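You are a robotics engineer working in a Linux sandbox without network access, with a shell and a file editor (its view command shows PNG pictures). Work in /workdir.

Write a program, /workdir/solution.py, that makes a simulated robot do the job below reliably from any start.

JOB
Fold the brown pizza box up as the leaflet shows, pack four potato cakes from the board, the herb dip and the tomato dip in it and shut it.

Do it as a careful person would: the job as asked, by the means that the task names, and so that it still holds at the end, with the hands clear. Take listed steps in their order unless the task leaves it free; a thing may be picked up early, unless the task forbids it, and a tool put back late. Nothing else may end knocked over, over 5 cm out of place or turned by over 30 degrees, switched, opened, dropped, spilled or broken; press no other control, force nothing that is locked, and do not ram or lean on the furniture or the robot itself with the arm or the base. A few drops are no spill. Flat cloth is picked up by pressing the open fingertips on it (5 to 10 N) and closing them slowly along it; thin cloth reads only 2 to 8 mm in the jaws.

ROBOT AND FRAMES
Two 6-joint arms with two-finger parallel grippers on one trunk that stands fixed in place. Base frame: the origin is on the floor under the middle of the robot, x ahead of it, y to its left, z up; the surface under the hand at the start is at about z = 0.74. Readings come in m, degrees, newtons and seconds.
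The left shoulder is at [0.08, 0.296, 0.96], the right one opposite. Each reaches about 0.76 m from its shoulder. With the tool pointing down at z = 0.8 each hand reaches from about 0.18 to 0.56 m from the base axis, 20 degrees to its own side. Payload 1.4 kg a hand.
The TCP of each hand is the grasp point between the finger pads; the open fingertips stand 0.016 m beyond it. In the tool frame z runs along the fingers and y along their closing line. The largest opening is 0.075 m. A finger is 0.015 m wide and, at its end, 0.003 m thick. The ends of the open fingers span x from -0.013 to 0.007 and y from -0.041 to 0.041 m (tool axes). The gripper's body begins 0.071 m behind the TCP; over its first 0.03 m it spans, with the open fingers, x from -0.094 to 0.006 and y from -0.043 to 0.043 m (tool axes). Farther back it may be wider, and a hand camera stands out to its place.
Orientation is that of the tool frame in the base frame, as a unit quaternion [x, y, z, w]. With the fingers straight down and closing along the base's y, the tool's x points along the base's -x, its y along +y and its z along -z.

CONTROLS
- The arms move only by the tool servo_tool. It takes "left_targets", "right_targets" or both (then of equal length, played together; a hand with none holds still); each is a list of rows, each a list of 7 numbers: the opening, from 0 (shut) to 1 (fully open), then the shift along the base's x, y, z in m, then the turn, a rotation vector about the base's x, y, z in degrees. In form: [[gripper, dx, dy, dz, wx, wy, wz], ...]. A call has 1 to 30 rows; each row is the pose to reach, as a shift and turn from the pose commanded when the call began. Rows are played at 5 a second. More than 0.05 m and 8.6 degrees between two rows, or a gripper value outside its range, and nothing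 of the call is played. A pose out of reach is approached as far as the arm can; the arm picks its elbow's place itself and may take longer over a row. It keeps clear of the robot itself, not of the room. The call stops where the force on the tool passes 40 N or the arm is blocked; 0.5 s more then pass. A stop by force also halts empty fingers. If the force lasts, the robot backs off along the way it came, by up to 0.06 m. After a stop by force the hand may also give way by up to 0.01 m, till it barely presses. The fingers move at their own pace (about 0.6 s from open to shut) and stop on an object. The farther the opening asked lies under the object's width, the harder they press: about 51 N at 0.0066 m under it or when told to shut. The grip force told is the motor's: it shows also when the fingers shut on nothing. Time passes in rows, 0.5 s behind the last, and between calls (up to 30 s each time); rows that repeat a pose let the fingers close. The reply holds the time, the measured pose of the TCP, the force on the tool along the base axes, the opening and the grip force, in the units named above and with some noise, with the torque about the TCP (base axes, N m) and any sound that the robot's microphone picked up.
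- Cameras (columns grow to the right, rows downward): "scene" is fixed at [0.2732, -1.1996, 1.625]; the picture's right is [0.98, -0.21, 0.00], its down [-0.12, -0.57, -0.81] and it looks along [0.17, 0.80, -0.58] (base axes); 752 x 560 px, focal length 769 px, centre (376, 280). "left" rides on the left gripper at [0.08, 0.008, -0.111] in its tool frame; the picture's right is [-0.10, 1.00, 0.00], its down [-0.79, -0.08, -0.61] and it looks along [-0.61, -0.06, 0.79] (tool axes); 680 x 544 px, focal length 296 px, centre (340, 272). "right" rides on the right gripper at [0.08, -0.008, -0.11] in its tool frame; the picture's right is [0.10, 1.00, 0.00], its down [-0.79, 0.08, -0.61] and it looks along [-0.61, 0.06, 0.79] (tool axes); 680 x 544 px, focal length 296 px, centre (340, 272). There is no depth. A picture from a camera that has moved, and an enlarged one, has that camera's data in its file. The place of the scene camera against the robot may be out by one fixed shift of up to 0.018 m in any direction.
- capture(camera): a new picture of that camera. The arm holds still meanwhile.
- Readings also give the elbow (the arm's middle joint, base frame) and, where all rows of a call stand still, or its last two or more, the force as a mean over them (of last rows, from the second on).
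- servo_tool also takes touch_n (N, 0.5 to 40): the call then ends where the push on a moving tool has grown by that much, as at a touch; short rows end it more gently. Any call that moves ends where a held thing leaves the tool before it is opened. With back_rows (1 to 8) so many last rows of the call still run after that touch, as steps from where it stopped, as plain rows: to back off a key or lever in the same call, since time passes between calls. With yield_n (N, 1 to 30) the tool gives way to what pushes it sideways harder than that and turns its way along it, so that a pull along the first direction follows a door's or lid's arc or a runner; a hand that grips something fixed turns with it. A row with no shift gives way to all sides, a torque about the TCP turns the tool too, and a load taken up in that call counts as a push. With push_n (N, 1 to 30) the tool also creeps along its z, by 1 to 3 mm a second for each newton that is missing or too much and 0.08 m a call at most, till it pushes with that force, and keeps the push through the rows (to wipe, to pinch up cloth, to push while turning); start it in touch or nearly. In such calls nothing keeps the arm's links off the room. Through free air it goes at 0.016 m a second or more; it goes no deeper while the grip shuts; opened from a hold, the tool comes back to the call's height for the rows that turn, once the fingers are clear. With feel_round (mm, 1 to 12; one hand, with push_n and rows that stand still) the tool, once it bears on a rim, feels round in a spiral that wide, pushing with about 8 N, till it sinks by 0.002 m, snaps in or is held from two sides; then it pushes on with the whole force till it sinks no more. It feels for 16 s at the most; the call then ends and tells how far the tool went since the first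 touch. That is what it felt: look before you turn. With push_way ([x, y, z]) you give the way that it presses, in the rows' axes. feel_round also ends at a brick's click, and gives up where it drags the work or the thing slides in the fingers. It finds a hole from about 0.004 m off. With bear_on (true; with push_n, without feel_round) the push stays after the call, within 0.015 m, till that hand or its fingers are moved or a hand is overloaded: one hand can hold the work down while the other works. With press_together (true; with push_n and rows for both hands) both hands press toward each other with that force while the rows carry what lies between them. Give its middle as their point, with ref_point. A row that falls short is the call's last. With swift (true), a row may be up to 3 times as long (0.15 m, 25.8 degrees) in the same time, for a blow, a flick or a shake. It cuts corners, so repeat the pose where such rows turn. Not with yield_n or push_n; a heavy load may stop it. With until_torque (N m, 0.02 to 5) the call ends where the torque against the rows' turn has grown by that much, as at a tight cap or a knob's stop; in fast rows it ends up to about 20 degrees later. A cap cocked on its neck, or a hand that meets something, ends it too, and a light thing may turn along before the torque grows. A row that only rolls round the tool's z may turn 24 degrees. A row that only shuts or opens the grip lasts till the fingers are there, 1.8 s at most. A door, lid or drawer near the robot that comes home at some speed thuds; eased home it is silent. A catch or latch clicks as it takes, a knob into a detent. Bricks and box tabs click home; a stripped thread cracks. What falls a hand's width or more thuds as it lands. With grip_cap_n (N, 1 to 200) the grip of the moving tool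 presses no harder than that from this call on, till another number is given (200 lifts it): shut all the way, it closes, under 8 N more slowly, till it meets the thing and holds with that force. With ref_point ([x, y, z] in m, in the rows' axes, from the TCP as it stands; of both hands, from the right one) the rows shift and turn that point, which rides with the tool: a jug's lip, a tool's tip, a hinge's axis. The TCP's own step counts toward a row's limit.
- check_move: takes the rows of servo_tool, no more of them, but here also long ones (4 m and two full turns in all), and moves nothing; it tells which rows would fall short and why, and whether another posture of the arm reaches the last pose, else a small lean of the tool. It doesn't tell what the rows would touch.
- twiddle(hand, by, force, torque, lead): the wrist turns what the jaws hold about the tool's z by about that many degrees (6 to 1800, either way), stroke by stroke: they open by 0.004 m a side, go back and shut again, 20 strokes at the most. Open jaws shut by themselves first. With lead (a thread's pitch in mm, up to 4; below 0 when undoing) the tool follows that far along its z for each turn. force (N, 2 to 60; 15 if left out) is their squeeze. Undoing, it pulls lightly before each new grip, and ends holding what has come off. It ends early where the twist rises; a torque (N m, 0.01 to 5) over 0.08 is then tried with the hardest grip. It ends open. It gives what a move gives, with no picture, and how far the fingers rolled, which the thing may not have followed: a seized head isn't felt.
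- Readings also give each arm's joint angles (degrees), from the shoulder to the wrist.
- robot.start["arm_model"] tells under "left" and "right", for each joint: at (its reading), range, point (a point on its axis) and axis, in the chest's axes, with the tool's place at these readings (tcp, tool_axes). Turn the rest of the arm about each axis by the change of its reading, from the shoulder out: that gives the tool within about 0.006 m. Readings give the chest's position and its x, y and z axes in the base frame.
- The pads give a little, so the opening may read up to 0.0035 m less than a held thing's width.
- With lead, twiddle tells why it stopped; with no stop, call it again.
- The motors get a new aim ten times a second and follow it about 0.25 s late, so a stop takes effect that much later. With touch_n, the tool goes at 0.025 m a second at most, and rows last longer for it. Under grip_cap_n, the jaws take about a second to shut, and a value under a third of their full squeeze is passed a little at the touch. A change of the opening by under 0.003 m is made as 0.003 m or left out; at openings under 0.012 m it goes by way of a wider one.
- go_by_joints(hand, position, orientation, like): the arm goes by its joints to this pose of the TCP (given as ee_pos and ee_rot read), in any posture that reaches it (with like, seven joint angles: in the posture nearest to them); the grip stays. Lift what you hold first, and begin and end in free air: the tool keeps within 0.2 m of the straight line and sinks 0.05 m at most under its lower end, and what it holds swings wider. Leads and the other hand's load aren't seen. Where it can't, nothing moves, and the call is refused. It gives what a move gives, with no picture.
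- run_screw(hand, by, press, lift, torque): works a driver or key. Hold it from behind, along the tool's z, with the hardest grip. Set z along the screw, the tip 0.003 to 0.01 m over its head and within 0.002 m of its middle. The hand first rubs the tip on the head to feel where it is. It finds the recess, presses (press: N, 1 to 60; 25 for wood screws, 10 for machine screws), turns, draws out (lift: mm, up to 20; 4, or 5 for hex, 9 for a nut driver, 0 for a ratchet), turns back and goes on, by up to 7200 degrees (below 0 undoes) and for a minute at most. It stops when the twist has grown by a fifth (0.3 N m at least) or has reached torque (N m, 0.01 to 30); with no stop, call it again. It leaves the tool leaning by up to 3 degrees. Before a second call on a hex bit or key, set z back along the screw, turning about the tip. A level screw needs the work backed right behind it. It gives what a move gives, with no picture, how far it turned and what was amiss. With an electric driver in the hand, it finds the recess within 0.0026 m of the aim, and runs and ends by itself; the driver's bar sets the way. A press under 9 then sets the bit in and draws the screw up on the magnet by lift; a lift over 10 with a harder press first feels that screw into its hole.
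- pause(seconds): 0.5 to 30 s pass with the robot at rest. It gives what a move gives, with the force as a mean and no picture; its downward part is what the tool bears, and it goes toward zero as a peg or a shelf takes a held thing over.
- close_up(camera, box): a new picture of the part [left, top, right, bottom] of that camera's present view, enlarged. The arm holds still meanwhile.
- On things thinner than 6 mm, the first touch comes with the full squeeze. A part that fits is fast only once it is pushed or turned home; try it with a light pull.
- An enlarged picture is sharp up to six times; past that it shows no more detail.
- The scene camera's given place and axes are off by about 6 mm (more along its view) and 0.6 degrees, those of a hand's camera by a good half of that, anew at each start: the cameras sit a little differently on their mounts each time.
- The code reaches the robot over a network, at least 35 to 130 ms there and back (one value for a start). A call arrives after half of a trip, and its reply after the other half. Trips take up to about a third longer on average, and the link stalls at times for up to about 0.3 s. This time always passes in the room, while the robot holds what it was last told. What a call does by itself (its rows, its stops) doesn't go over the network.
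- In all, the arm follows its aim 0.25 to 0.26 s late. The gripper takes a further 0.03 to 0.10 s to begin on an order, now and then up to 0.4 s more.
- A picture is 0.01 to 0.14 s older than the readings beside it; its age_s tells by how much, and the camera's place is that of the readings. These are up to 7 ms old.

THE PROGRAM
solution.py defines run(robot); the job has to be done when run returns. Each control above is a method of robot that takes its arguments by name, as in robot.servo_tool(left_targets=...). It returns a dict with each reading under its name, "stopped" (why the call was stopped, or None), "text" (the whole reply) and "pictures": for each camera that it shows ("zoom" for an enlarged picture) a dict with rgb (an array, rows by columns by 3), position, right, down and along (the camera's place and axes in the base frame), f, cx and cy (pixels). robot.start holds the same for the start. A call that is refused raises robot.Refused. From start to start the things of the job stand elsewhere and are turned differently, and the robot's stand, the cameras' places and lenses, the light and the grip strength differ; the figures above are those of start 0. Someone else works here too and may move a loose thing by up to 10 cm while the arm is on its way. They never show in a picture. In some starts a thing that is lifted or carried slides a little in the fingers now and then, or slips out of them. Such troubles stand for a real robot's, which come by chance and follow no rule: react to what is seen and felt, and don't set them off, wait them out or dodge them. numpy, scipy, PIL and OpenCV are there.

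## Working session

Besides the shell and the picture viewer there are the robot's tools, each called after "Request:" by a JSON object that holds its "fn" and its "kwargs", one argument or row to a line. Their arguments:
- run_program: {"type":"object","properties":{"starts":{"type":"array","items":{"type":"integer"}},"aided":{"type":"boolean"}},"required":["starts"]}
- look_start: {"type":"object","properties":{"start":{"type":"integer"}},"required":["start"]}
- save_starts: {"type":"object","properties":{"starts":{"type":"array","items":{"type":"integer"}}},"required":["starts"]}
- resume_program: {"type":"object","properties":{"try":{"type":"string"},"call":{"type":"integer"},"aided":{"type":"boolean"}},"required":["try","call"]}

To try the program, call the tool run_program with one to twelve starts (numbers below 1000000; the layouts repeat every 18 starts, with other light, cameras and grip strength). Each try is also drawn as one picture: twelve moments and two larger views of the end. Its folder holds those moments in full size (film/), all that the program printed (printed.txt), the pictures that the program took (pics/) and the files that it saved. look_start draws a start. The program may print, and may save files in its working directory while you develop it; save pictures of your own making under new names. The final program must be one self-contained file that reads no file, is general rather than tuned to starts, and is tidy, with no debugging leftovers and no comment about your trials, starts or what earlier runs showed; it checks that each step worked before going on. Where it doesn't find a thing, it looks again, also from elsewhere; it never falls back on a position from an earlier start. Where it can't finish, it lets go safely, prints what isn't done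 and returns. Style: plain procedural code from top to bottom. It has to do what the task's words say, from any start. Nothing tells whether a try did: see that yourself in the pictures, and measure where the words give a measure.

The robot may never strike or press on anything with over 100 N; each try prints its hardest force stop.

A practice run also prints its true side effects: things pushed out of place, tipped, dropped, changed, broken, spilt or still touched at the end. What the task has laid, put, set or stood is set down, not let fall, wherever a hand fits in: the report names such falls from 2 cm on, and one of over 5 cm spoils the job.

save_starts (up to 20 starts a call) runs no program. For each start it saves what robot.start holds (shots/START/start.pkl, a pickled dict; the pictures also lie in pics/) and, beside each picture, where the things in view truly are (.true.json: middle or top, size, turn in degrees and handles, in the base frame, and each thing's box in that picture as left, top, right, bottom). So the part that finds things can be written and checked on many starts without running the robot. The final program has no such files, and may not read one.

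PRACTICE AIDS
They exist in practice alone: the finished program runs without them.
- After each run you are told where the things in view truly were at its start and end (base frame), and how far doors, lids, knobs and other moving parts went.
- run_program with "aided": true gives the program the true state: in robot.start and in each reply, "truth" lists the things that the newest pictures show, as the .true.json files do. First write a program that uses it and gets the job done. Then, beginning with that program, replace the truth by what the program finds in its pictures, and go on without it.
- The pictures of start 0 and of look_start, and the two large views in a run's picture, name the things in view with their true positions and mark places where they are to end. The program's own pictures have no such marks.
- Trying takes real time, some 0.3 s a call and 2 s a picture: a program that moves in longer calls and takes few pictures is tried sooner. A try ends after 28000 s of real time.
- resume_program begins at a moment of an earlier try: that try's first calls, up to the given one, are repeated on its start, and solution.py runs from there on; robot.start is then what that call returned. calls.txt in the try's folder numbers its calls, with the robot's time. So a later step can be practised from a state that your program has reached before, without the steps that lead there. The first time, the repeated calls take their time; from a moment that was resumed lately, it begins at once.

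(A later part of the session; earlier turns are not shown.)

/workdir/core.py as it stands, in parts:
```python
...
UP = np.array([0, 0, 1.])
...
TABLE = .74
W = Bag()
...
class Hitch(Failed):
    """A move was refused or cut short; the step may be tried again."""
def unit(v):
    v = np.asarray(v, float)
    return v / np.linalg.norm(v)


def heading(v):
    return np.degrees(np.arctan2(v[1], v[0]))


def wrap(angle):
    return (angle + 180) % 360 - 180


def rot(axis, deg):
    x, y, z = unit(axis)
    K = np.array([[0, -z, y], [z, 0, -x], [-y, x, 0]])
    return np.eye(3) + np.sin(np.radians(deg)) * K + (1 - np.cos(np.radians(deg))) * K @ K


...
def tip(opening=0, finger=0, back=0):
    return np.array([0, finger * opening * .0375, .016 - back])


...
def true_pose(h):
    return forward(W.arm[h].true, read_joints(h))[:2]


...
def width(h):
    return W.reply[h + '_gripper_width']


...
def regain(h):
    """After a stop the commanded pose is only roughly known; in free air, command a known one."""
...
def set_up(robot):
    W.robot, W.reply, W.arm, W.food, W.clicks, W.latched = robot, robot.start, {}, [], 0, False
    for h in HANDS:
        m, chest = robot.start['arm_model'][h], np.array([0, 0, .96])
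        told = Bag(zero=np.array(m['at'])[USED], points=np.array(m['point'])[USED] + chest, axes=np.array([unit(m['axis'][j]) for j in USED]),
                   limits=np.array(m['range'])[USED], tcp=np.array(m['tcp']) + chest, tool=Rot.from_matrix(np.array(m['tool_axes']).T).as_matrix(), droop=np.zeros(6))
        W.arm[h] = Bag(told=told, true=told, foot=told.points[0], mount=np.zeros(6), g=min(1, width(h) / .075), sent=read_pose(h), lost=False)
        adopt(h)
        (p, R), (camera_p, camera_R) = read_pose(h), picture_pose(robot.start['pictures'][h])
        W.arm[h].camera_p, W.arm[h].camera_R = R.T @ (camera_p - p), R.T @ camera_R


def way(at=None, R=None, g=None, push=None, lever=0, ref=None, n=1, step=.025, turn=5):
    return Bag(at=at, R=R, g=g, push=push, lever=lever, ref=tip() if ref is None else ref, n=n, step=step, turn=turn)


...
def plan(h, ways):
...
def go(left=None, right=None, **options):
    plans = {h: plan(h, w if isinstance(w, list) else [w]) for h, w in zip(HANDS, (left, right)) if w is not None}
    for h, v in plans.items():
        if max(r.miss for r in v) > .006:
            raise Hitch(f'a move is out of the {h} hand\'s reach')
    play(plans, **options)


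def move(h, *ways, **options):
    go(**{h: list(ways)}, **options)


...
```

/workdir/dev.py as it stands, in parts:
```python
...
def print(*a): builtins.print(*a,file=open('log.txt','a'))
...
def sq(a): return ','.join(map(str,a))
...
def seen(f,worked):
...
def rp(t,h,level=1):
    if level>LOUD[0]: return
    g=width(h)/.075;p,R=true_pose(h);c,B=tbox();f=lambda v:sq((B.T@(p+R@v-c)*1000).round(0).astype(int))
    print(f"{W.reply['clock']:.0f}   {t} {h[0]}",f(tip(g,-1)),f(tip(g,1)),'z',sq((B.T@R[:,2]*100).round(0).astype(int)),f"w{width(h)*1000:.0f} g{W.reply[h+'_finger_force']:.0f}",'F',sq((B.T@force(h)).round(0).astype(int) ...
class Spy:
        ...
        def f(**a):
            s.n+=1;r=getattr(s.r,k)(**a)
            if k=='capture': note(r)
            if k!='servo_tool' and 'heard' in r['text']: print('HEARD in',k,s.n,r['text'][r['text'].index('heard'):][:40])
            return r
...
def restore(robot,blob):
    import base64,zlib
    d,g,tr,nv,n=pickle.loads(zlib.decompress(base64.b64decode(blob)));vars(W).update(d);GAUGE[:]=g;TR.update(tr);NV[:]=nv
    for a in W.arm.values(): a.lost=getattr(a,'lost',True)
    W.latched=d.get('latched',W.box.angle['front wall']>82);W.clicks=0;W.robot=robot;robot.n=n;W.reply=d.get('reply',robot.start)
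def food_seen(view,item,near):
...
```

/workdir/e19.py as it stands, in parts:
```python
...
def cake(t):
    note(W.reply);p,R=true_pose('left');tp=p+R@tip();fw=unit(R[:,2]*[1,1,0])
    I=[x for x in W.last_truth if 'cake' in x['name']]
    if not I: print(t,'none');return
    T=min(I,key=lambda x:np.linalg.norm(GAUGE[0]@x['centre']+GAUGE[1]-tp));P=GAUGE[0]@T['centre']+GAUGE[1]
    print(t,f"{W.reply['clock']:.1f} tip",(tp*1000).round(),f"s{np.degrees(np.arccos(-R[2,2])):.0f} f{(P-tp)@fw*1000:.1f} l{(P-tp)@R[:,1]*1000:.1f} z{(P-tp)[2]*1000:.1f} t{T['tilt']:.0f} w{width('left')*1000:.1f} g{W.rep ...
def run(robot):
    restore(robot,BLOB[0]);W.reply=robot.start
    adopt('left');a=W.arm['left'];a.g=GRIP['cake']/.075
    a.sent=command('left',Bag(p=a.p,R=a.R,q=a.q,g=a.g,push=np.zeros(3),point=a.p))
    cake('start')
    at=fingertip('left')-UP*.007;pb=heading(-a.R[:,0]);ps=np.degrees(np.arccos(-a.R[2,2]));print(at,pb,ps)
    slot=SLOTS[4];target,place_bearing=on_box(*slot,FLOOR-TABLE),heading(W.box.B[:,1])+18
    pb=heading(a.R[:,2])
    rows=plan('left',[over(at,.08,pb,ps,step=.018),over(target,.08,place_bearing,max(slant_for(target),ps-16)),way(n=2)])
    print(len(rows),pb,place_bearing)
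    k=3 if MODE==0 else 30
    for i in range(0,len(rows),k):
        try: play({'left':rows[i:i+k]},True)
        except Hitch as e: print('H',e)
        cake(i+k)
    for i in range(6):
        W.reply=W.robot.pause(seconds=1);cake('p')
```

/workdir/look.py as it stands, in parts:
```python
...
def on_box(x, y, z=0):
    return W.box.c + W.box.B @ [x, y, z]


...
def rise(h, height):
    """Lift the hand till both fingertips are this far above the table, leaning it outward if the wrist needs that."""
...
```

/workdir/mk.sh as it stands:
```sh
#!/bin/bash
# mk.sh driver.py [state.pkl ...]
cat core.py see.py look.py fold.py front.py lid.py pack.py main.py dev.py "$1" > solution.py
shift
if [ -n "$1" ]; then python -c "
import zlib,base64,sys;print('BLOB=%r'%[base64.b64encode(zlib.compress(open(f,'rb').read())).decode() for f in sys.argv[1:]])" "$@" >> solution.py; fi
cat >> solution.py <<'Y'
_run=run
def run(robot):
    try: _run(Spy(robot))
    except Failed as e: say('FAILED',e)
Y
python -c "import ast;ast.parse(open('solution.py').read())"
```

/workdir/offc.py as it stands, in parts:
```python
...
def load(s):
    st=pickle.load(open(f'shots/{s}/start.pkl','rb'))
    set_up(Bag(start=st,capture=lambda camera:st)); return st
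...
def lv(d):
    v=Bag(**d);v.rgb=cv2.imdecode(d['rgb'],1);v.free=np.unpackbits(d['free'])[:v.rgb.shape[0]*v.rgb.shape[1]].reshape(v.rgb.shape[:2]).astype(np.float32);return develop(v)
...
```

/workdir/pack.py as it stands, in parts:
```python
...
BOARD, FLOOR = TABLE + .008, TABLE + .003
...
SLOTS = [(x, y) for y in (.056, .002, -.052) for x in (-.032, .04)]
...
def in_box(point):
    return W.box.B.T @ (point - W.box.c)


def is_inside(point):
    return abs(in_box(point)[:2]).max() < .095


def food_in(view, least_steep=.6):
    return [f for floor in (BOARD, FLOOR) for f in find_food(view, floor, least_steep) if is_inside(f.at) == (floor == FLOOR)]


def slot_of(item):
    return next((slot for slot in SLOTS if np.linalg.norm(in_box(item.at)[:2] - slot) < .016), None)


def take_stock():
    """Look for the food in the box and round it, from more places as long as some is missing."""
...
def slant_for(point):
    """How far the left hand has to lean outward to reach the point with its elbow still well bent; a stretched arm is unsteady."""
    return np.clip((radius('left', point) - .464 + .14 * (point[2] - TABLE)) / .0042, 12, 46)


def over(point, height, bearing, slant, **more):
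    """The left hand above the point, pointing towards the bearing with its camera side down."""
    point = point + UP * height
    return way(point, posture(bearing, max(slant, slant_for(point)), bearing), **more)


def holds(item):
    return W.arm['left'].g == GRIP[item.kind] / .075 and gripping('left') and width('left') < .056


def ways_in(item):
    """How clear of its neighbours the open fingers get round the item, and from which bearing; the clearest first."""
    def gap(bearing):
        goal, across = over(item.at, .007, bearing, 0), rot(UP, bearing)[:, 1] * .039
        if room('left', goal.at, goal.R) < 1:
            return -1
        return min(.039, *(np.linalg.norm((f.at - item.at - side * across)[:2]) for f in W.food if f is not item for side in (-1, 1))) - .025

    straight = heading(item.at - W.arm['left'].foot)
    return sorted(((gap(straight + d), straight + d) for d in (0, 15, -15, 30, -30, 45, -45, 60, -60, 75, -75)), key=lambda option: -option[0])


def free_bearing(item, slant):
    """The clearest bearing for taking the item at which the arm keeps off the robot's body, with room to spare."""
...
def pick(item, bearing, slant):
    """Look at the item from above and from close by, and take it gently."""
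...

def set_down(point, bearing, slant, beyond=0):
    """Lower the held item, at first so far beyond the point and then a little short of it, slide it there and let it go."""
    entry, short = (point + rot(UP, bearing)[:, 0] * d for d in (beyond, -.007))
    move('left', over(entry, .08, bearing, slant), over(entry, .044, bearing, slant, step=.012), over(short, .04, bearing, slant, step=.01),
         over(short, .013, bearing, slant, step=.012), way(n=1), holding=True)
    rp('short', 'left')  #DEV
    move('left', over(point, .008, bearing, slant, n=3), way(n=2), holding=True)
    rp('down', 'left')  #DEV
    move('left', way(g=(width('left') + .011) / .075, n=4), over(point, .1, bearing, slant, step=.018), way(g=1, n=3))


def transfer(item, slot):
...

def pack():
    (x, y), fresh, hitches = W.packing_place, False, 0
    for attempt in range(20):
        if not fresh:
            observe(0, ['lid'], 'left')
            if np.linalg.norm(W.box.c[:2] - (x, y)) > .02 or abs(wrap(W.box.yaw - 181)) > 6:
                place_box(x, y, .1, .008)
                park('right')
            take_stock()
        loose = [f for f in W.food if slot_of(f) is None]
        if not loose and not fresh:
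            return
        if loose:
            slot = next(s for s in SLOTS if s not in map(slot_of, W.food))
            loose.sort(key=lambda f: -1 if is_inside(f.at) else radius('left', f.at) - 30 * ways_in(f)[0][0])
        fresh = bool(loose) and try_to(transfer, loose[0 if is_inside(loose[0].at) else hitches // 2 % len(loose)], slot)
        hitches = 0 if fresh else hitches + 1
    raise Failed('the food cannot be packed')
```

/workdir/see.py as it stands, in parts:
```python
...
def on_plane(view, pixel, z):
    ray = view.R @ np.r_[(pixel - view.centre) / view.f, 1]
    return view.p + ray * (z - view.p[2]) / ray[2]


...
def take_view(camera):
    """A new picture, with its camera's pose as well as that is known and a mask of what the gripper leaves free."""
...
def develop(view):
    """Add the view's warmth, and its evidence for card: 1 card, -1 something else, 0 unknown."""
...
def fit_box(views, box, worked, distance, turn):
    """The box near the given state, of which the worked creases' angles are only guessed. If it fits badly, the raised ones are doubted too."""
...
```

```bash
cd /workdir && grep -H "has been moved\|not where it was\|NONE" runs/1[12]*/log.txt runs/130*/log.txt | cut -c1-150; cat > moved.py <<'E'
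import pickle,glob,sys,numpy as np
exec(open('offc.py').read());load(0)
for d in sorted(sum([glob.glob('runs/'+a+'_*') for a in sys.argv[1:]],[])):
  last={};o=[]
  fs=sorted(glob.glob(d+'/st*.pkl'),key=lambda f:int(f.split('/st')[-1][:-4]))
  prev=None
  for l in open(d+'/log.txt'):
    m=re.match(r'\d+ see(\d+) @(-?\d+),(-?\d+),(-?\d+)',l)
    if m:
      cur=np.array(list(map(int,m.groups())))
      if prev is not None and np.hypot(*(cur-prev)[1:3])>22: o.append(f"{cur[0]}:{np.hypot(*(cur-prev)[1:3]):.0f}")
      prev=cur
  print(d[5:],' '.join(o))
E
python moved.py 122 126 130
```

```text
runs/121_start34/log.txt:  food 1215 herb dip box -127,-250 err 39,36 NONE
runs/121_start34/log.txt:HITCH transfer the herb dip is not where it was
runs/122_start22/log.txt:  food 1011 tomato dip box -16,-257 err -24,33 NONE
runs/122_start22/log.txt:HITCH transfer the tomato dip is not where it was
runs/122_start23/log.txt:  food 1021 herb dip box -83,-419 err -25,37 NONE
runs/122_start23/log.txt:HITCH transfer the herb dip is not where it was
runs/122_start28/log.txt:  food 1298 cake box -77,103 err 41,-47 NONE
runs/122_start28/log.txt:HITCH transfer the cake is not where it was
runs/126_start29/log.txt:  food 1129 cake box -181,-231 err 53,11 NONE
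runs/126_start29/log.txt:HITCH transfer the cake is not where it was
runs/126_start29/log.txt:  food 1215 cake box -250,-126 err 0,1 NONE
runs/126_start29/log.txt:HITCH transfer the cake is not where it was
runs/126_start29/log.txt:  food 1244 cake box -249,-122 err -1,0 NONE
runs/126_start29/log.txt:HITCH transfer the cake is not where it was
runs/126_start29/log.txt:  food 1273 cake box -249,-123 err -1,0 NONE
runs/126_start29/log.txt:HITCH transfer the cake is not where it was
runs/127_start29/log.txt:  food 1136 cake box -181,-232 err 52,11 NONE
runs/127_start29/log.txt:HITCH transfer the cake is not where it was
runs/130_start43/log.txt:  food 1007 herb dip box -34,-328 err -31,-2 NONE
runs/130_start43/log.txt:HITCH transfer the herb dip is not where it was
122_start21 109:23 249:26 265:37 289:22 303:24 339:38 389:28 493:23 619:81 700:102 784:26 893:24 929:22
122_start22 109:25 231:29 252:47 266:64 302:27 424:26 456:29 504:33 565:83 658:79 736:28 888:30
122_start23 109:41 287:38 327:30 379:23 431:22 603:82 684:99 768:28 896:24
122_start25 109:29 253:32 315:25 355:31 407:24 525:29 573:25 633:82 730:103 792:24 826:25 954:24
122_start28 299:23 315:33 339:22 395:33 447:25 707:83 804:26 904:30 1086:27 1150:70
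122_start30 282:25 298:31 322:22 336:22 372:42 512:29 639:78 732:82 846:27 960:29 1269:27
122_start33 172:53 360:25 400:37 716:83 813:92 913:25 1027:27
126_start18 111:43 125:39 324:26 344:31 358:31 380:26 394:46 518:26 655:80 805:100 893:22 933:24 1043:22 1079:25
126_start19 257:36 337:26 389:24 475:27 507:24 555:35 615:78 696:109 774:30 1235:35
126_start24 109:23 283:37 297:55 317:23 373:41 425:25 477:28 495:24 511:25 664:78 795:73 879:28
126_start26 109:28 221:35 302:36 406:25 472:27 520:36 581:80 719:99 781:30
126_start27 284:25 324:29 376:24 462:22 614:86 711:34 827:28 889:22 971:23 1035:73
126_start29 109:37 247:42 304:22 318:31 368:24 420:25 486:28 534:40 595:81 680:52 768:48 1031:36
126_start31 109:27 286:29 350:55 386:26 402:31 506:25 538:24 598:23 659:84 744:99 870:23 962:29 998:24
126_start35 109:50 312:26 352:39 404:24 601:77 698:100 782:29 912:34
130_start38 239:22 297:33 321:32 335:34 357:31 371:50 421:26 525:24 679:83 764:92 874:22 910:26 1024:31 1315:24
130_start40 109:27 123:22 277:26 311:27 347:35 505:29 537:28 585:33 643:79 730:80 808:29 842:23 1204:27 1210:28
130_start43 109:30 237:29 275:26 313:33 417:26 513:34 573:81 666:106 729:32 763:24 881:24
130_start45 344:32 494:25 620:79 802:34 902:28 1016:30 1080:65 1318:25
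130_start46 317:23 357:31 409:24 495:27 647:87 740:34 840:26 954:27 1018:74
130_start47 109:34 247:40 427:26 443:29 459:28 509:40 567:84 648:53 718:44 934:43
130_start48 284:22 298:44 334:35 600:79 693:81 793:41 907:24
130_start50 261:22 283:25 299:26 323:28 339:47 407:24 511:34 663:85 748:36 832:31 946:28 1026:64 1261:23
130_start52 265:22 281:31 329:25 345:64 534:28 588:26 604:22 699:89 780:34 896:33 958:22 1040:27 1104:73
130_start53 109:59 314:24 352:34 500:26 653:78 746:100 846:31 974:24
```

```bash
cd /workdir && cat fold.py
```

```text
# ---------------------------------------------------------------- moving the box about

def reach_over(h, point, R, opening, ref=None, height=.085):
    a = W.arm[h]
    if np.linalg.norm(a.p - point) > .1 or a.R[:, 1] @ R[:, 1] < .8:
        rise(h, min(.1, point[2] + height - TABLE))
        travel(h, point + UP * height, R, opening / .075, ref)


def make_way():
    """Take the right hand aside, by whichever way is free, if it is close to the left one."""
    a = W.arm['right']
    for shift in ((.03, -.13, .01), (.04, -.04, .04), (0, -.13, .06), (-.03, -.13, .01), (0, 0, .08), (0, -.13, 0)):
        if np.linalg.norm(a.p - W.arm['left'].p) < .19:
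            with suppress(Hitch):
                rise('right', .08)
                move('right', way(a.p + a.R @ tip() + shift))


def let_go():
    """Open and lift the hands; the left opens wide while the front wall is loose, since that springs after the fingers."""
    for h in HANDS[::-1] * 3:
        with suppress(Hitch):
            if W.arm[h].p[2] < TABLE + .11:
                trim(h, 0)
                move(h, way(g=min(1, width(h) / .075 + (.3 if W.latched or h == 'right' else 1)), push=0 * UP, n=4))
                rise(h, .12)
        make_way()


def try_to(step, *args):
    """Carry out a step; after a hitch, free the hands so that it can be tried anew."""
    try:
        step(*args)
        return True
    except Hitch as hitch:
        print('HITCH', step.__name__, str(hitch)[:150])  #DEV
        let_go()
        return False


def radius(h, point):
    return np.linalg.norm((point - W.arm[h].foot)[:2])


def drag(start, end, press=8):
    """Press the shut fingertips on the card and draw it along."""
    h = min(HANDS, key=lambda h: max(radius(h, start), radius(h, end)) + .08 * (h == 'left'))
    park(HANDS[h == 'left'])
    R = upright(h, max(start, end, key=lambda p: radius(h, p)))
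    reach_over(h, start, R, 0)
    move(h, way(start + UP * .015, R, 0), way(n=1), way(start + UP * .003, n=2), way(push=-press * UP, n=3))
    landed = fingertip(h)
    move(h, way(end + UP * .003, push=-press * UP + .4 * press * unit(end - start), step=.012), way(n=2))
    end = end + (end - start - fingertip(h) + landed) * [1, 1, 0]
    move(h, way(end + UP * .003, n=2), way(n=2), way(push=0 * UP, n=3), way(end + UP * .08))
    if h == 'left':
        park(h)


def swing(goal):
    """Turn the flat blank by drawing the end that is farther off to its place; the other end stays about where it is."""
    def path(spot):
        return on_box(*spot), goal.c + goal.B @ [*spot, 0]

    front, lid = (abs(np.subtract(*path((0, y)))[0]) for y in (-.15, .35))
    spots = [(.075, -.13), (0, -.13), (-.075, -.13)] if front > lid else [(.115, .3), (.06, .372), (0, .372), (-.06, .372), (-.115, .3)]
    drag(*next((p for p in map(path, spots) if min(p[0][0], p[1][0]) > max(W.edge + .02, .28)), path(spots[-1])))


def carry(goal):
    """Take the box by its near side and slide it to the goal."""
    h, grip = 'right', np.array([.0965 + .03 / np.tan(np.radians(W.box.angle['near side'])), .02, .03])
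    start, end = on_box(*grip), goal.c + goal.B @ grip
    R = max((easier(h, start, hand_turn(W.box.B[:, 0], 1, slant, 0)) for slant in (0, 25, -25)), key=lambda R: min(2, room(h, start, R)))
    reach_over(h, start, R, .05, height=.06)
    move(h, way(start + UP * .04, R, .6), way(start), way(n=1), way(g=0, n=6), grip_cap_n=35)
    move(h, way(start + UP * .004), way(end + UP * .004, goal.B @ W.box.B.T @ R, step=.015, turn=4), way(end, n=2))
    move(h, way(g=.5, n=3), way(end + UP * .05))


def place_box(x, y, along=0, slack=.015):
    park('left')
    for attempt in range(9):
        askew = wrap(181 - W.box.yaw)
        goal, square = new_box(x, y, W.box.yaw + np.clip(askew, -50, 50)), abs(askew) < 4
        if square and np.linalg.norm(goal.c - W.box.c) < slack + .002 * attempt:
            return
        if W.box.angle['near side'] > 70:
            try_to(carry, goal)
        elif square:
            try_to(drag, on_box(0, .06), on_box(0, .06) + goal.c - W.box.c)
        else:
            try_to(swing, goal)
        W.box = new_box(*goal.c[:2], goal.yaw, W.box.angle) if square or W.box.angle['near side'] > 70 else W.box
        observe(along, far=not square)
    raise Failed('the box cannot be brought to its working place')


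# ---------------------------------------------------------------- creasing flaps

# Where along its crease a flap is worked, its length, and the hand's tilt for lifting it and for folding it over.
FLAPS = {'inner wall': (0, .0502, 48, 0), 'near side': (.04, .0511, 42, 33), 'far side': (.04, .0511, 55, 38),
         'near wing': (.25, .04, 42, 33), 'far wing': (.25, .04, 48, 38), 'flap': (0, .041, 48, 38)}


def hand_turn(out, roll, slant, tilt):
    """The hand astride a crease: closing across it, slanted along it, tilted about it with the fingers pointing out."""
    return rot(np.cross(out, UP), tilt) @ tool(-UP, roll * out) @ rot([0, 1, 0], -slant)


def best_roll(h, point, out, tilts):
    return max((1, -1), key=lambda roll: min(room(h, point, hand_turn(out, roll, 0, tilt)) for tilt in tilts))


def stance(name):
    """How the right hand stands to a flap, tilting no farther than the arm allows."""
    _, pivot, out, _ = PANELS[name]
    along, length, tilt, steep = FLAPS[name]
    crease, out = on_box(pivot[0], pivot[1] + along), W.box.B @ [*out, 0]
    roll = best_roll('right', crease, out, (0, 25))
    if name == 'flap':
        crease = crease + hand_turn(out, roll, 0, 0)[:, 0] * .04
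    most = lambda wish, inside: next((t for t in range(wish, 20, -2) if room('right', crease - out * inside, hand_turn(out, roll, 0, t)) > 4), 20)
    radial = unit((crease - W.arm['right'].foot) * [1, 1, 0]) @ out
    return Bag(crease=crease, out=out, roll=roll, length=length, angle=max(0, W.box.angle[name]), tilt=most(tilt, .012), steep=most(steep, .06),
               radial=radial, inward=-out * (1 - .3 * max(radial, 0)))


def lift_stroke(s, dip, most, inside=.012, press=20):
    """One fingertip holds the card down inside the crease; the other catches the flap's edge, and the hand rocks back, bending it so far at most."""
    h, tilt, height = 'right', s.tilt, s.length * np.sin(np.radians(s.angle))
    narrowest = max(0, inside * np.cos(np.radians(tilt)) + s.length * np.cos(np.radians(most - tilt)))

    def pose(tilt, w=None, **k):
        b = np.radians(max(tilt, 0))
        t = b + np.arcsin(min(1, (height + inside * np.sin(b)) / s.length))
        w = w or inside * np.cos(b) + s.length * np.cos(t - b)
        return way(s.crease + s.out * (shift - inside) + UP * .003, hand_turn(s.out, s.roll, 0, tilt), ref=tip(w / .075, -s.roll), **k)

    shift = .002 * s.radial
    opening = min(.075, inside + s.length * np.cos(np.radians(s.angle)) + .012)
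    start = pose(-dip, opening)
    reach_over(h, start.at, start.R, opening, start.ref)
    move(h, way(start.at + UP * .01, start.R, opening / .075, ref=start.ref), way(n=3), pose(-dip, opening, n=2), way(push=-press * UP, n=5), way(n=1),
         pose(-dip, g=narrowest / .075, push=-press * UP + 3 * s.inward, lever=s.out * opening / 2, n=3), way(n=3), grip_cap_n=12)
    rp(f'close{tilt}', h)  #DEV
    move(h, *[pose(b, push=-np.interp(b, (24, 42), (press, 13)) * UP + np.interp(b, (24, 42), (3, 1)) * s.inward) for b in np.arange(0, tilt + 1, 3)], way(n=1))
    rp('rot', h)  #DEV
    p, R = true_pose(h)
    shift = (p + R @ tip(width(h) / .075, -s.roll) - s.crease) @ s.out + inside - .002
    end = pose(-dip, opening)
    move(h, pose(tilt, opening, g=opening / .075, push=-4 * UP, n=4), way(end.at + UP * .012, push=0 * UP, ref=end.ref, n=2), way(end.at + UP * .02, end.R, ref=end.ref))


def straddle(s, inside, angle):
    """Tilt and opening of a hand whose inner fingertip stands inside the crease while its outer finger holds the flap at this angle."""
    t = np.radians(angle)
    if angle < 90 + s.steep:
        b = np.radians(np.interp(angle, (55, 80 + s.steep), (3, s.steep)))
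        return np.degrees(b), min(.075, (inside + s.length * np.cos(t)) * np.cos(b) + (s.length * np.sin(t) - .003) * np.sin(b) + .0015 * np.sin(t - b))
    b = np.radians(s.steep)
    r = np.interp(angle, (90 + s.steep, 170), (inside * np.sin(b) + .003 * np.cos(b), min(s.length - .009, inside - .01)))
    across, up = inside + r * np.cos(t) + .0015 * np.sin(t), r * np.sin(t) - .0015 * np.cos(t) - .003
    return np.degrees(np.arctan2(up, across)), np.hypot(across, up)


def fold_over(s, inside, goal):
    """With one fingertip pressed on the card inside the crease, draw the raised flap over to the goal and let it spring back."""
    def pose(tilt, w, lift=0, drawn=0, **k):
        point = s.crease + s.out * (shift - inside - drawn) + UP * (.003 + .003 * np.sin(np.radians(tilt)) + lift)
        return way(point, hand_turn(s.out, s.roll, 0, tilt), w / .075, ref=tip(w / .075, -s.roll), **k)

    h, shift, press = 'right', .005 * s.radial, 15 + 3 * max(s.radial, 0)
    start = pose(3, .075, .06)
    reach_over(h, start.at, start.R, .075, start.ref, .03)
    move(h, start, way(n=4), grip_cap_n=30)
    for attempt in range(3):
        move(h, pose(3, .075, .008), way(n=2), pose(3, .075, n=2), pose(3, .075, push=-press * UP, n=4), way(n=1))
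        p, R = true_pose(h)
        landed = (s.crease - p - R @ tip(1, -s.roll)) @ s.out
        if abs(landed - inside) < .003 or attempt == 2:
            break
        move(h, pose(3, .075, push=0 * UP, n=3), pose(3, .075, .01))
        shift += landed - inside
    drawn = lambda a: np.interp(a, (90, 150), (0, .006 * (s.radial < .5)))
    bent = lambda a: pose(*straddle(s, landed, a), drawn=drawn(a), push=-press * UP + np.interp(a, (s.angle, 110, 145, 170), (1.5, 4, 4, 2)) * s.inward, turn=6.5)
    easing = [pose(*straddle(s, landed, a), drawn=drawn(goal), push=-np.interp(a, (90, goal), (8, press)) * UP, turn=6.5) for a in np.linspace(goal, 90, 7)[1:]]
    rp('pressed', h)  #DEV
    move(h, *map(bent, np.arange(85, min(s.angle, 84), -5)[::-1]))
    rp('half', h)  #DEV
    move(h, *map(bent, np.linspace(85, goal, 11)[1:]), way(n=14), *easing)
    rp('eased', h)  #DEV
    move(h, pose(5, .075, drawn=drawn(goal), push=-5 * UP, n=2), pose(3, .075, .005, drawn(goal), push=0 * UP, n=2), pose(3, .075, .07, drawn(goal)))


def turn_over(s, goal=147):
    """Pinch the raised flap from above, turn it far over about its crease, hold it there and bring it back to square."""
    def pose(angle, shift=0, **k):
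        a = np.radians(angle)
        return way(s.crease + UP * HALF + .014 * (s.out * np.cos(a) + UP * np.sin(a)) + shift, hand_turn(s.out, s.roll, 0, angle - 90), **k)

    h, leaning = 'right', s.length * np.cos(np.radians(s.angle))
    start = pose(90, s.out * leaning / 2)
    reach_over(h, start.at, start.R, leaning + .03, height=.06)
    move(h, way(start.at + UP * .05, start.R, (leaning + .03) / .075), start, way(n=2), way(g=.15, n=3), pose(90, g=0, n=3), way(push=-2 * UP, n=2), grip_cap_n=40)
    rp('pinched', h)  #DEV
    move(h, *[pose(a, push=-5 * UP) for a in np.linspace(90, goal, 13)], way(n=12))
    rp('over', h)  #DEV
    move(h, way(n=30))
    rp('held', h)  #DEV
    move(h, *[pose(a, push=0 * UP) for a in np.linspace(goal, 90, 13)], way(g=.4, n=3), way(pose(90).at + UP * .06))
    W.box.angle.update({'far front ear': -13, 'far back ear': -13})  # the floor has splayed them


def x_for(name, overhang=0):
    """Where the box's middle has to be for this crease to be in easy reach, and to overhang the table by no more than so much."""
    return max(.385, W.edge + .055) if 'far' in name else max(.405, W.edge + .097 - overhang)


def raise_flap(name, y, goal, least):
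    """Work a flap, with the box at this y, till it stays at the goal angle by itself."""
    is_side, along, folds, smooth = 'side' in name, {'inner wall': -.19, 'flap': .37}.get(name, .25 * ('wing' in name)), 0, True
    dips = [2.5, 4, 3.2, 5, 1.5]
    for attempt in range(16):
        if W.box.angle[name] >= goal or folds >= 3 and W.box.angle[name] >= least:
            return
        lifting = W.box.angle[name] < (40 if is_side else 55)
        place_box(x_for(name, 0 if lifting and name != 'flap' else .035), y, along, .015 if smooth else .006)
        s = stance(name)
        if lifting:
            smooth = try_to(lift_stroke, s, dips[0], 103 if name == 'flap' else 180)
            W.box.angle[name] += 15
        else:
            inside = min(.057 if is_side else .052, .066 - s.length * np.cos(np.radians(s.angle)))
            smooth = try_to(turn_over, s) if name == 'far side' else try_to(fold_over, s, inside, (158 if is_side else 168) if inside > .037 else 137)
            W.box.angle[name], folds = goal, folds + 1
        observe(along, [name])
        if W.box.angle[name] < min(s.angle, 15) + 5:
            dips = dips[1:] + dips[:1]
    if W.box.angle[name] < least:
        raise Failed(f'the {name} does not stay up')


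def bend_ear(name, goal=166):
    """Pinch the ear from above, swing it far in about its crease and bring it back to square."""
    h, side, end = 'right', (1 if 'near' in name else -1), (1 if 'back' in name else -1)
    B, begin, hinge = W.box.B, np.clip(W.box.angle[name], -20, 90), on_box(side * .0965, end * .0985, .036)
    leaning = B[:, 0] * side * .043 * np.cos(np.radians(W.box.angle[PANELS[name][0]]))

    def pose(turn, roll, shift=0, **k):
        Q = rot(UP * side * end, turn)
        return way(hinge + Q @ B @ [0, end * .043, 0] + shift, rot(UP * side * end, max(turn, 5)) @ tool(-UP, roll * B[:, 0]), turn=8, **k)

    roll = max((1, -1), key=lambda r: min(room(h, pose(a, r).at, pose(a, r).R) for a in (begin, goal / 2, goal)))
    start = pose(begin, roll, leaning)
    reach_over(h, start.at, start.R, .045, start.ref, .05)
    move(h, way(start.at + UP * .04, start.R, .6), start, way(n=2), way(g=.1, n=2), pose(begin, roll, g=0, n=3), way(n=2), grip_cap_n=35)
    lever = lambda a: on_box(side * .0965, 0) - pose(a, roll).at
    move(h, *[pose(a, roll, push=-3.5 * UP, lever=lever(a)) for a in [*np.arange(goal, begin, -7.5)[::-1], *[goal] * 6]])
    rp('bent', h)  #DEV
    move(h, *[pose(a, roll, push=0 * UP) for a in np.linspace(goal, 90, 11)[1:]], way(g=.3, n=3), way(pose(90, roll).at + UP * .05))


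def fold_ear(name, y):
    side = PANELS[name][0]
    for attempt in range(5):
        if W.box.angle[name] > 70:
            return
        if W.box.angle[side] < 77 and all(W.box.angle[ear] < 30 for ear in NAMES if PANELS[ear][0] == side):
            raise_flap(side, y, 80.5, 74)
        place_box(x_for(name), y)
        try_to(bend_ear, name)
        W.box.angle[name] = 86
        observe(.11 if 'back' in name else -.11, [name])
    raise Failed(f'the {name} does not stay in')
```

```bash
cd /workdir && python - <<'E'
s=open('e19.py').read()
s=s[:s.index("    rows=plan(")]+"""    move('left',over(at,.055,pb,ps,step=.018),way(n=2));cake('up')
    try: move('left',way(g=.8,n=4))
    except Hitch as e: print(e)
    cake('dropped');rise('left',.12)
"""
open('e20.py','w').write(s)
E
./mk.sh e20.py runs/130_start46/st1147.pkl
```

```text
(no output)
```

Request:
{"fn": "resume_program", "kwargs": {
  "try": "130_start46",
  "call": 1165,
  "aided": true
}}

```text
start 46: the program ran to its end; ended at 1788 s after 6 calls; force stops 0; side effects: potato cake was let fall 4 cm into its place; picture: runs/133_start46/film.png
truly, at the start (base frame, m): brown pizza box middle [0.489, -0.244, 0.741], turned 161.0 degrees; potato cake middle [0.381, 0.143, 0.758], turned 165.0 degrees; brown pizza box inside top [0.488, -0.245, 0.743], turned 161.0 degrees; potato cake middle [0.444, 0.085, 0.758], turned 95.0 degrees; potato cake middle [0.506, 0.146, 0.758], turned -45.0 degrees; potato cake middle [0.443, 0.205, 0.758], turned 25.0 degrees; herb dip middle [0.381, 0.019, 0.761], turned 135.0 degrees; tomato dip middle [0.319, 0.08, 0.761], turned 135.0 degrees; brown pizza box right side middle [0.373, -0.205, 0.741], turned to 0.0 degrees (shut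 90.0, open 0.0); board middle [0.412, 0.112, 0.744], turned 135.0 degrees; brown pizza box right front ear middle [0.414, -0.084, 0.741], turned to -0.0 degrees (shut 90.0, open 0.0); brown pizza box right back ear middle [0.333, -0.325, 0.741], turned to 0.0 degrees (shut 90.0, open 0.0); brown pizza box front wall middle [0.529, -0.123, 0.741], turned to -0.0 degrees (shut 90.0, open 0.0); brown pizza box wall top middle [0.539, -0.096, 0.741], turned to -0.0 degrees (shut 90.0, open 0.0); brown pizza box inner wall middle [0.548, -0.069, 0.741], turned to 0.0 degrees (shut 90.0, open 0.0); brown pizza box back wall middle [0.448, -0.364, 0.741], turned to -0.0 degrees (shut 90.0, open 0.0)
truly, at the end (base frame, m): brown pizza box middle [0.329, -0.153, 0.741], turned -179.0 degrees; potato cake middle [0.291, -0.209, 0.753], turned 122.0 degrees; brown pizza box inside top [0.329, -0.155, 0.743], turned -179.0 degrees; potato cake middle [0.36, -0.153, 0.753], turned -30.0 degrees; potato cake middle [0.437, 0.086, 0.758], turned 93.0 degrees; potato cake middle [0.506, 0.146, 0.758], turned -45.0 degrees; herb dip middle [0.291, -0.156, 0.756], turned 107.0 degrees; tomato dip middle [0.365, -0.209, 0.756], turned 105.0 degrees; board middle [0.412, 0.112, 0.744], turned 135.0 degrees; brown pizza box lid flap middle [0.336, -0.468, 0.887], turned to 49.7 degrees (shut 90.0, open 0.0); brown pizza box wall top middle [0.327, -0.055, 0.793], turned to 87.3 degrees (shut 90.0, open 0.0); brown pizza box front wall middle [0.326, -0.052, 0.767], turned to 89.4 degrees (shut 90.0, open 0.0); brown pizza box inner wall middle [0.327, -0.059, 0.768], turned to 91.9 degrees (shut 90.0, open 0.0); brown pizza box right lid wing middle [0.242, -0.376, 0.837], turned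 to 90.7 degrees (shut 90.0, open 0.0); brown pizza box lid middle [0.334, -0.382, 0.817], turned to -0.9 degrees (shut 90.0, open 0.0); brown pizza box left side middle [0.426, -0.151, 0.767], turned to 89.1 degrees (shut 90.0, open 0.0)
truly, parts that move: brown pizza box right side turns from 90 (shut) to 0 (open) degrees: 0 at the start, 0 to 0 on the way, 0 at the end; brown pizza box right front ear turns from 90 (shut) to 0 (open) degrees: -0 at the start, -0 to -0 on the way, -0 at the end; brown pizza box right back ear turns from 90 (shut) to 0 (open) degrees: 0 at the start, 0 to 0 on the way, 0 at the end; brown pizza box front wall turns from 90 (shut) to 0 (open) degrees: -0 at the start, -0 to 89.4 on the way, 89.4 at the end; brown pizza box wall top turns from 90 (shut) to 0 (open) degrees: -0 at the start, -0 to 87.3 on the way, 87.3 at the end; brown pizza box inner wall turns from 90 (shut) to 0 (open) degrees: 0 at the start, 0 to 91.9 on the way, 91.9 at the end; brown pizza box back wall turns from 90 (shut) to 0 (open) degrees: -0 at the start, -0 to -0 on the way, -0 at the end; brown pizza box lid flap turns from 90 (shut) to 0 (open) degrees: 49.7 at the start, 49.7 to 49.7 on the way, 49.7 at the end
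```

```bash
cd /workdir; cat runs/133_start46/log.txt | cut -c1-200
```

```text
start 1782.0 tip [442.  78. 754.] s12 f-0.3 l-1.3 z3.8 t0 w43.4 g3.1 [0.05, 0.05, 0.021]
[0.442 0.078 0.747] -30.986480790381115 12.161366088314974
up 1783.8 tip [437.  80. 790.] s11 f-1.5 l-1.1 z2.6 t1 w43.4 g3.6 [0.05, 0.05, 0.021]
dropped 1786.0 tip [436.  80. 791.] s11 f-0.7 l-0.7 z-32.5 t0 w60.2 g0.0 [0.05, 0.05, 0.021]
```

```bash
cd /workdir && python - <<'E'
s=open('e19.py').read()
s=s[:s.index("    rows=plan(")]+"""    move('left',over(at,.082,pb,ps,step=.018),way(n=2));cake('up')
    try: move('left',way(g=.8,n=4))
    except Hitch as e: print(e)
    cake('dropped');rise('left',.12);regain('left')
    take_stock()
    item=min(W.food,key=lambda f:np.linalg.norm(f.at-at))
    transfer(item,slot)
"""
open('e20.py','w').write(s)
E
./mk.sh e20.py runs/130_start46/st1147.pkl
```

```text
(no output)
```

Request:
{"fn": "resume_program", "kwargs": {
  "try": "130_start46",
  "call": 1165,
  "aided": true
}}

```text
start 46: the program ran to its end; ended at 1834 s after 41 calls; force stops 0; side effects: none; picture: runs/134_start46/film.png
truly, at the start (base frame, m): brown pizza box middle [0.489, -0.244, 0.741], turned 161.0 degrees; potato cake middle [0.381, 0.143, 0.758], turned 165.0 degrees; brown pizza box inside top [0.488, -0.245, 0.743], turned 161.0 degrees; potato cake middle [0.444, 0.085, 0.758], turned 95.0 degrees; potato cake middle [0.506, 0.146, 0.758], turned -45.0 degrees; potato cake middle [0.443, 0.205, 0.758], turned 25.0 degrees; herb dip middle [0.381, 0.019, 0.761], turned 135.0 degrees; tomato dip middle [0.319, 0.08, 0.761], turned 135.0 degrees; brown pizza box right side middle [0.373, -0.205, 0.741], turned to 0.0 degrees (shut 90.0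, open 0.0); board middle [0.412, 0.112, 0.744], turned 135.0 degrees; brown pizza box right front ear middle [0.414, -0.084, 0.741], turned to -0.0 degrees (shut 90.0, open 0.0); brown pizza box right back ear middle [0.333, -0.325, 0.741], turned to 0.0 degrees (shut 90.0, open 0.0); brown pizza box front wall middle [0.529, -0.123, 0.741], turned to -0.0 degrees (shut 90.0, open 0.0); brown pizza box wall top middle [0.539, -0.096, 0.741], turned to -0.0 degrees (shut 90.0, open 0.0); brown pizza box inner wall middle [0.548, -0.069, 0.741], turned to 0.0 degrees (shut 90.0, open 0.0); brown pizza box back wall middle [0.448, -0.364, 0.741], turned to -0.0 degrees (shut 90.0, open 0.0)
truly, at the end (base frame, m): brown pizza box middle [0.329, -0.153, 0.741], turned -179.0 degrees; potato cake middle [0.291, -0.209, 0.753], turned 122.0 degrees; brown pizza box inside top [0.329, -0.155, 0.743], turned -179.0 degrees; potato cake middle [0.36, -0.153, 0.753], turned -30.0 degrees; potato cake middle [0.355, -0.104, 0.753], turned 64.0 degrees; herb dip middle [0.291, -0.156, 0.756], turned 107.0 degrees; tomato dip middle [0.365, -0.209, 0.756], turned 105.0 degrees; brown pizza box wall top middle [0.327, -0.055, 0.793], turned to 87.2 degrees (shut 90.0, open 0.0); brown pizza box inner wall middle [0.327, -0.059, 0.768], turned to 91.9 degrees (shut 90.0, open 0.0); brown pizza box front wall middle [0.326, -0.052, 0.767], turned to 89.4 degrees (shut 90.0, open 0.0); brown pizza box left side middle [0.426, -0.151, 0.767], turned to 89.1 degrees (shut 90.0, open 0.0); brown pizza box lid flap middle [0.336, -0.468, 0.887], turned to 49.7 degrees (shut 90.0, open 0.0); brown pizza box right side middle [0.232, -0.156, 0.767], turned to 90.2 degrees (shut 90.0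, open 0.0); brown pizza box left back ear middle [0.399, -0.252, 0.767], turned to 87.0 degrees (shut 90.0, open 0.0); brown pizza box right back ear middle [0.263, -0.254, 0.767], turned to 88.4 degrees (shut 90.0, open 0.0); brown pizza box back wall middle [0.331, -0.277, 0.755], turned to 31.5 degrees (shut 90.0, open 0.0)
truly, parts that move: brown pizza box right side turns from 90 (shut) to 0 (open) degrees: 0 at the start, 0 to 90.2 on the way, 90.2 at the end; brown pizza box right front ear turns from 90 (shut) to 0 (open) degrees: -0 at the start, -0 to 89.6 on the way, 89.6 at the end; brown pizza box right back ear turns from 90 (shut) to 0 (open) degrees: 0 at the start, 0 to 88.4 on the way, 88.4 at the end; brown pizza box front wall turns from 90 (shut) to 0 (open) degrees: -0 at the start, -0 to 89.4 on the way, 89.4 at the end; brown pizza box wall top turns from 90 (shut) to 0 (open) degrees: -0 at the start, -0 to 87.3 on the way, 87.2 at the end; brown pizza box inner wall turns from 90 (shut) to 0 (open) degrees: 0 at the start, 0 to 91.9 on the way, 91.9 at the end; brown pizza box back wall turns from 90 (shut) to 0 (open) degrees: -0 at the start, -0 to 31.5 on the way, 31.5 at the end; brown pizza box lid flap turns from 90 (shut) to 0 (open) degrees: 49.7 at the start, 49.7 to 49.7 on the way, 49.7 at the end
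```

```bash
cd /workdir; cat runs/134_start46/log.txt | cut -c1-200
```

```text
start 1782.0 tip [442.  78. 754.] s12 f-0.3 l-1.3 z3.8 t0 w43.4 g3.1 [0.05, 0.05, 0.021]
[0.442 0.078 0.747] -30.986480790381115 12.161366088314974
up 1784.2 tip [435.  81. 815.] s11 f-1.7 l-1.3 z3.0 t2 w43.4 g3.5 [0.05, 0.05, 0.021]
dropped 1786.2 tip [435.  81. 815.] s10 f-2.5 l-1.3 z-57.3 t0 w60.2 g0.0 [0.05, 0.05, 0.021]
stock 3 c-184,-297:86 c-110,-239:80 c37,56:76 c-32,1:74 h36,2:83 t-35,57:67
gc44.2/2.4
1823 see1179 @326,-159,180 d-1,-1,-0.5 135/163 | fw=89 iw=92 lbe=87 ls=89 lf=50 rbe=88 rs=90 wt=87
1826 EXTRA ['stopped in row 11 (left hand): the held thing left the tool; the commanded pose is now the measured one']
```

```bash
cd /workdir && mkdir -p old/c14a && cp core.py see.py look.py fold.py front.py lid.py pack.py main.py dev.py old/c14a/ && python - <<'E'
s=open('pack.py').read()
s=s.replace('''def food_in(view''','''def wall_gap(point):
    x, y, z = in_box(point)
    return abs(max(abs(x), -y) - .1)


def food_in(view''')
s=s.replace('''    return next((slot for slot in SLOTS if np.linalg.norm(in_box(item.at)[:2] - slot) < .016), None)''',
'''    """The place that the item has been set down in; one that has only fallen there does not count."""
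    return next((slot for slot in W.filled if np.linalg.norm(in_box(item.at)[:2] - slot) < .016), None)''')
s=s.replace('''        return min(.039, *(np.linalg.norm((f.at - item.at - side * across)[:2]) for f in W.food if f is not item for side in (-1, 1))) - .025
''','''        fingers = [item.at + side * across for side in (-1, 1)]
        return min(.014, *(wall_gap(p) - .02 for p in fingers), *(np.linalg.norm((f.at - p)[:2]) - .025 for f in W.food if f is not item for p in fingers))
''')
s=s.replace('How clear of its neighbours the open','How clear of the box and its neighbours the open')
a=s.index('def set_down(');b=s.index('def pack()')
s=s[:a]+'''def low_way(point, bearing):
    """The way for the held item to this point: low, so that a slip does it no harm, and higher only where it crosses a wall."""
    a = W.arm['left']
    start, facing, slant = a.p + a.R @ tip(), heading(a.R[:, 2]), np.degrees(np.arccos(-a.R[2, 2]))
    count = int(max(np.linalg.norm((point - start)[:2]) / .024, abs(wrap(bearing - facing)) / 6)) + 2
    stops = zip(np.linspace(np.r_[start[:2], TABLE], np.r_[point[:2], TABLE], count), np.linspace(facing, facing + wrap(bearing - facing), count))
    return [over(p, np.interp(wall_gap(p), (.045, .06), (.076, .053)), b, slant, step=.04 if k else .016, turn=8) for k, (p, b) in enumerate(stops)]


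def set_down(point, bearing, slant, beyond=0):
    """Bring the held item in so far beyond the point, lower it a little short of it, slide it there and let it go."""
    entry, short = (point + rot(UP, bearing)[:, 0] * d for d in (beyond, -.007))
    move('left', *low_way(entry, bearing), over(entry, .044, bearing, slant, step=.012), over(short, .04, bearing, slant, step=.01),
         over(short, .013, bearing, slant, step=.012), way(n=1), over(point, .008, bearing, slant, n=3), way(n=2), holding=True)
    rp('down', 'left')  #DEV
    held()  #DEV
    move('left', way(g=(width('left') + .011) / .075, n=4), over(point, .1, bearing, slant, step=.018), way(g=1, n=3))


def transfer(item, slot):
    target, place_bearing = on_box(*slot, FLOOR - TABLE), heading(W.box.B[:, 1]) + 18
    pick_slant = max(slant_for(item.at), slant_for(target))
    pick_bearing = place_bearing if is_inside(item.at) else free_bearing(item, pick_slant)
    tipping, beyond = (16, .014) if slot in SLOTS[-2:] else (8, 0)  # the front row has to get past the front wall's rim
    pick(item, pick_bearing, pick_slant)
    try:
        set_down(target, place_bearing, max(slant_for(target), pick_slant - tipping), beyond)
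    except Hitch:
        if holds(item):
            set_down(item.at, pick_bearing, pick_slant)
        raise
    item.at = target
    W.filled.add(slot)
    view = develop(take_view('left'))
    found = fit_box([view], W.box, (), .008, 0)
    seen(found, ())  #DEV
    if found.share < .55 or np.linalg.norm(found.box.c - W.box.c) > .012:
        raise Hitch('the box has been moved')
    placed = [f for f in food_in(view) if f.kind == item.kind and slot_of(f) == slot]
    food_seen(view, item, placed)  #DEV
    if not placed:
        raise Hitch(f'the {item.kind} is not in its place')
    item.at = placed[0].at


'''+s[b:]
open('pack.py','w').write(s)
s=open('core.py').read()
s=s.replace("W.robot, W.reply, W.arm, W.food, W.clicks, W.latched = robot, robot.start, {}, [], 0, False","W.robot, W.reply, W.arm, W.food, W.filled, W.clicks, W.latched = robot, robot.start, {}, [], set(), 0, False")
open('core.py','w').write(s)
s=open('dev.py').read()
s=s.replace("W.clicks=0;W.robot=robot","W.filled=d.get('filled',set());W.clicks=0;W.robot=robot")
s+='''def held():
    I=[x for x in W.last_truth if 'cake' in x['name'] or 'dip' in x['name']]
    if not I: return
    p,R=true_pose('left');tp=p+R@tip();fw=unit(R[:,2]*[1,1,0])
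    T=min(I,key=lambda x:np.linalg.norm(GAUGE[0]@x['centre']+GAUGE[1]-tp));P=GAUGE[0]@T['centre']+GAUGE[1]
    print('held',f"{T['name'][0]} s{np.degrees(np.arccos(-R[2,2])):.0f} f{(P-tp)@fw*1000:.0f} z{(P-tp)[2]*1000:.0f} h{(T['centre'][2]-T['size'][2]/2-.743)*1000:.0f} t{T['tilt']:.0f} w{width('left')*1000:.1f}",sq((in_box(P)[:2]*1000).round().astype(int)))
'''
open('dev.py','w').write(s)
E
cat > t27.py <<'E'
import glob,pickle
exec(open('offc.py').read());load(0)
print(open('offc.py').read())
E
cat offc.py; cat lg2.sh
```

```text
import pickle,json,time,numpy as np
from PIL import Image
[exec(open(f+'.py').read(),globals()) for f in('core','see','look','fold','front','lid','pack','main')]
np.set_printoptions(precision=3,suppress=True,linewidth=200)
def load(s):
    st=pickle.load(open(f'shots/{s}/start.pkl','rb'))
    set_up(Bag(start=st,capture=lambda camera:st)); return st
def draw(view,box,edges=None,sc=1):
    im=cv2.resize(view.rgb,None,fx=sc,fy=sc,interpolation=cv2.INTER_CUBIC)
    fr=cv2.resize(view.free,None,fx=sc,fy=sc);im[fr<.5]=im[fr<.5]//2+np.array([0,60,0],np.uint8)
    for P in panel_corners(box):
        if ((P-view.p)@view.R[:,2]).min()>.02: cv2.polylines(im,[np.round((project(view,(P[::2]+P[1::2])/2)*sc-.5)*16).astype(np.int32)],True,(0,0,255),1,cv2.LINE_AA,4)
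    if edges is not None:
        for u in edges.pixel: cv2.circle(im,tuple(np.round((u*sc-.5)*16).astype(int)),20,(255,0,0),-1,cv2.LINE_AA,4)
    return im
def sheet(ims,cols,name='v/s.png'):
    h,w=max(i.shape[0] for i in ims),max(i.shape[1] for i in ims);S=np.zeros((h*-(-len(ims)//cols),w*cols,3),np.uint8)
    for k,i in enumerate(ims): S[k//cols*h:][:i.shape[0],k%cols*w:][:,:i.shape[1]]=i
    Image.fromarray(S).save(name)
def lv(d):
    v=Bag(**d);v.rgb=cv2.imdecode(d['rgb'],1);v.free=np.unpackbits(d['free'])[:v.rgb.shape[0]*v.rgb.shape[1]].reshape(v.rgb.shape[:2]).astype(np.float32);return develop(v)
def loadvw(f):
    vs,box,W.gain,c,B,truth=pickle.load(open(f,'rb'));return [lv(d) for d in vs],box,c,B,truth
import glob,os,re as _re
def replay(run,n):
    """state and original views of the observation that ended at call n"""
    caps=[int(l.split()[0]) for l in open(f'runs/{run}/calls.txt') if 'capture' in l]
    pics=sorted(glob.glob(f'runs/{run}/pics/*.png'),key=lambda f:int(os.path.basename(f).split('_')[0]));pics=pics[len(pics)-len(caps):]
    d,g,tr,nv,_=pickle.load(open(f'runs/{run}/st{n}.pkl','rb'));vars(W).update(d);k=caps.index(n);vs=[]
    vw=pickle.load(open(f'runs/{run}/vw{n}.pkl','rb'))
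    for f in pics[k+1-len(vw[0]):k+1]:
        j=json.load(open(f[:-3]+'json'));j['rgb']=np.array(Image.open(f).convert('RGB'));cam=f.split('_')[-1][:-4]
        W.robot=Bag(capture=lambda camera:{'pictures':{camera:j}});vs.append(develop(take_view(cam)))
    TN=lambda n:{'flap':'lid flap'}.get(n,n.replace('near','right').replace('far','left').replace('wing','lid wing'))
    T=new_box(*vw[3][:2],heading(vw[4][:,0])%360,{m:tr.get(TN(m),{}).get('now',0) for m in NAMES[1:]})
    return vs,T
def show(tag,f,T,names=()):
    b=getattr(f,'box',f);print(tag,((b.c-T.c)[:2]*1000).round(),round(b.yaw-T.yaw,1),*[f'{n}={b.angle[n]:.0f}({T.angle[n]:.0f})' for n in names],*([f'{len(f.hits)}/{len(f.tried)}'] if b is not f else []))
#!/bin/bash
# lg2.sh run_start : very compact: angle progress + events
python3 - "$@" <<'P'
import sys,re,glob
for d in sorted(glob.glob(f'runs/{sys.argv[1]}*/log.txt')):
    print('==',d.split('/')[1]);out=[]
    for l in open(d):
        l=l.strip()
        m=re.match(r'(\d+) see(\d+) @(\S+) d(\S+) (\d+)/(\d+)(.*)\|(.*)',l)
        if m:
            e=[abs(float(x)) for x in m[4].split(',')];tr=dict(x.split('=') for x in m[8].split() if '=' in x)
            s=''
            for x in m[7].split():
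                k,v=x.split('=');t=tr.get({'ns':'rs','fs':'ls','nw':'rlw','f':'lf'}.get(k,'llw' if k=='fw' and 'rlw' in tr and 'fw' not in tr else k))
                s+=x+(f'({t})' if t and abs(int(t)-int(v))>5 else '')+' '
            if max(e[:2])>4 or e[2]>1.5 or int(m[5])<.72*int(m[6]): s+=f'[{m[2]}:{m[4]} {m[5]}/{m[6]}]'
            out.append(s.strip() or '.')
        elif l.startswith('MARK'): out.append('|'+l.split()[-2]+'\n')
        elif 'EXTRA' in l: out.append('' if 'stopped in row' in l else '{'+l[l.index('[')+2:][:40]+'}')
        elif l.startswith(('cal','FAILED','Not done','The box')): pass
        else: out.append('<'+re.sub(r'stopped in | \(hand on.*|; the comm.*|the force on the tool passed its limit at|the arm was |would fall short.*\(| hand','',l)[:95]+'>')
    print(' '.join(out))
P
```

```bash
cd /workdir && python - <<'E'
s=open('pack.py').read()
s=s.replace("""over(short, .013, bearing, slant, step=.012), way(n=1), over(point, .008, bearing, slant, n=3), way(n=2), holding=True)
""","""over(short, .013, bearing, slant, step=.012), way(n=1), holding=True)
    move('left', over(point, .008, bearing, slant, n=3), way(n=2), holding=True)
""")
open('pack.py','w').write(s)
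E
cat > t27.py <<'E'
import glob,pickle
exec(open('offc.py').read());load(0)
for d in sorted(glob.glob('runs/130_*')):
  o=[]
  for f in sorted(glob.glob(d+'/fv*.pkl'),key=lambda f:int(f.split('fv')[1][:-4])):
    v,W.box,W.gain=pickle.load(open(f,'rb'));v=lv(v)
    if abs(in_box(on_plane(v,np.array([340,330.]),.75))[:2]).max()>.12: continue
    r=fit_box([v],W.box,(),.008,0);o.append(f"{np.linalg.norm(r.box.c-W.box.c)*1000:.0f}:{len(r.hits)}/{len(r.tried)}")
  print(d[5:],*o)
E
python t27.py
```

```text
130_start38
130_start40
130_start43
130_start45
130_start46
130_start47
130_start48 2:294/313
130_start50
130_start52 4:77/77 3:141/168
130_start53
```

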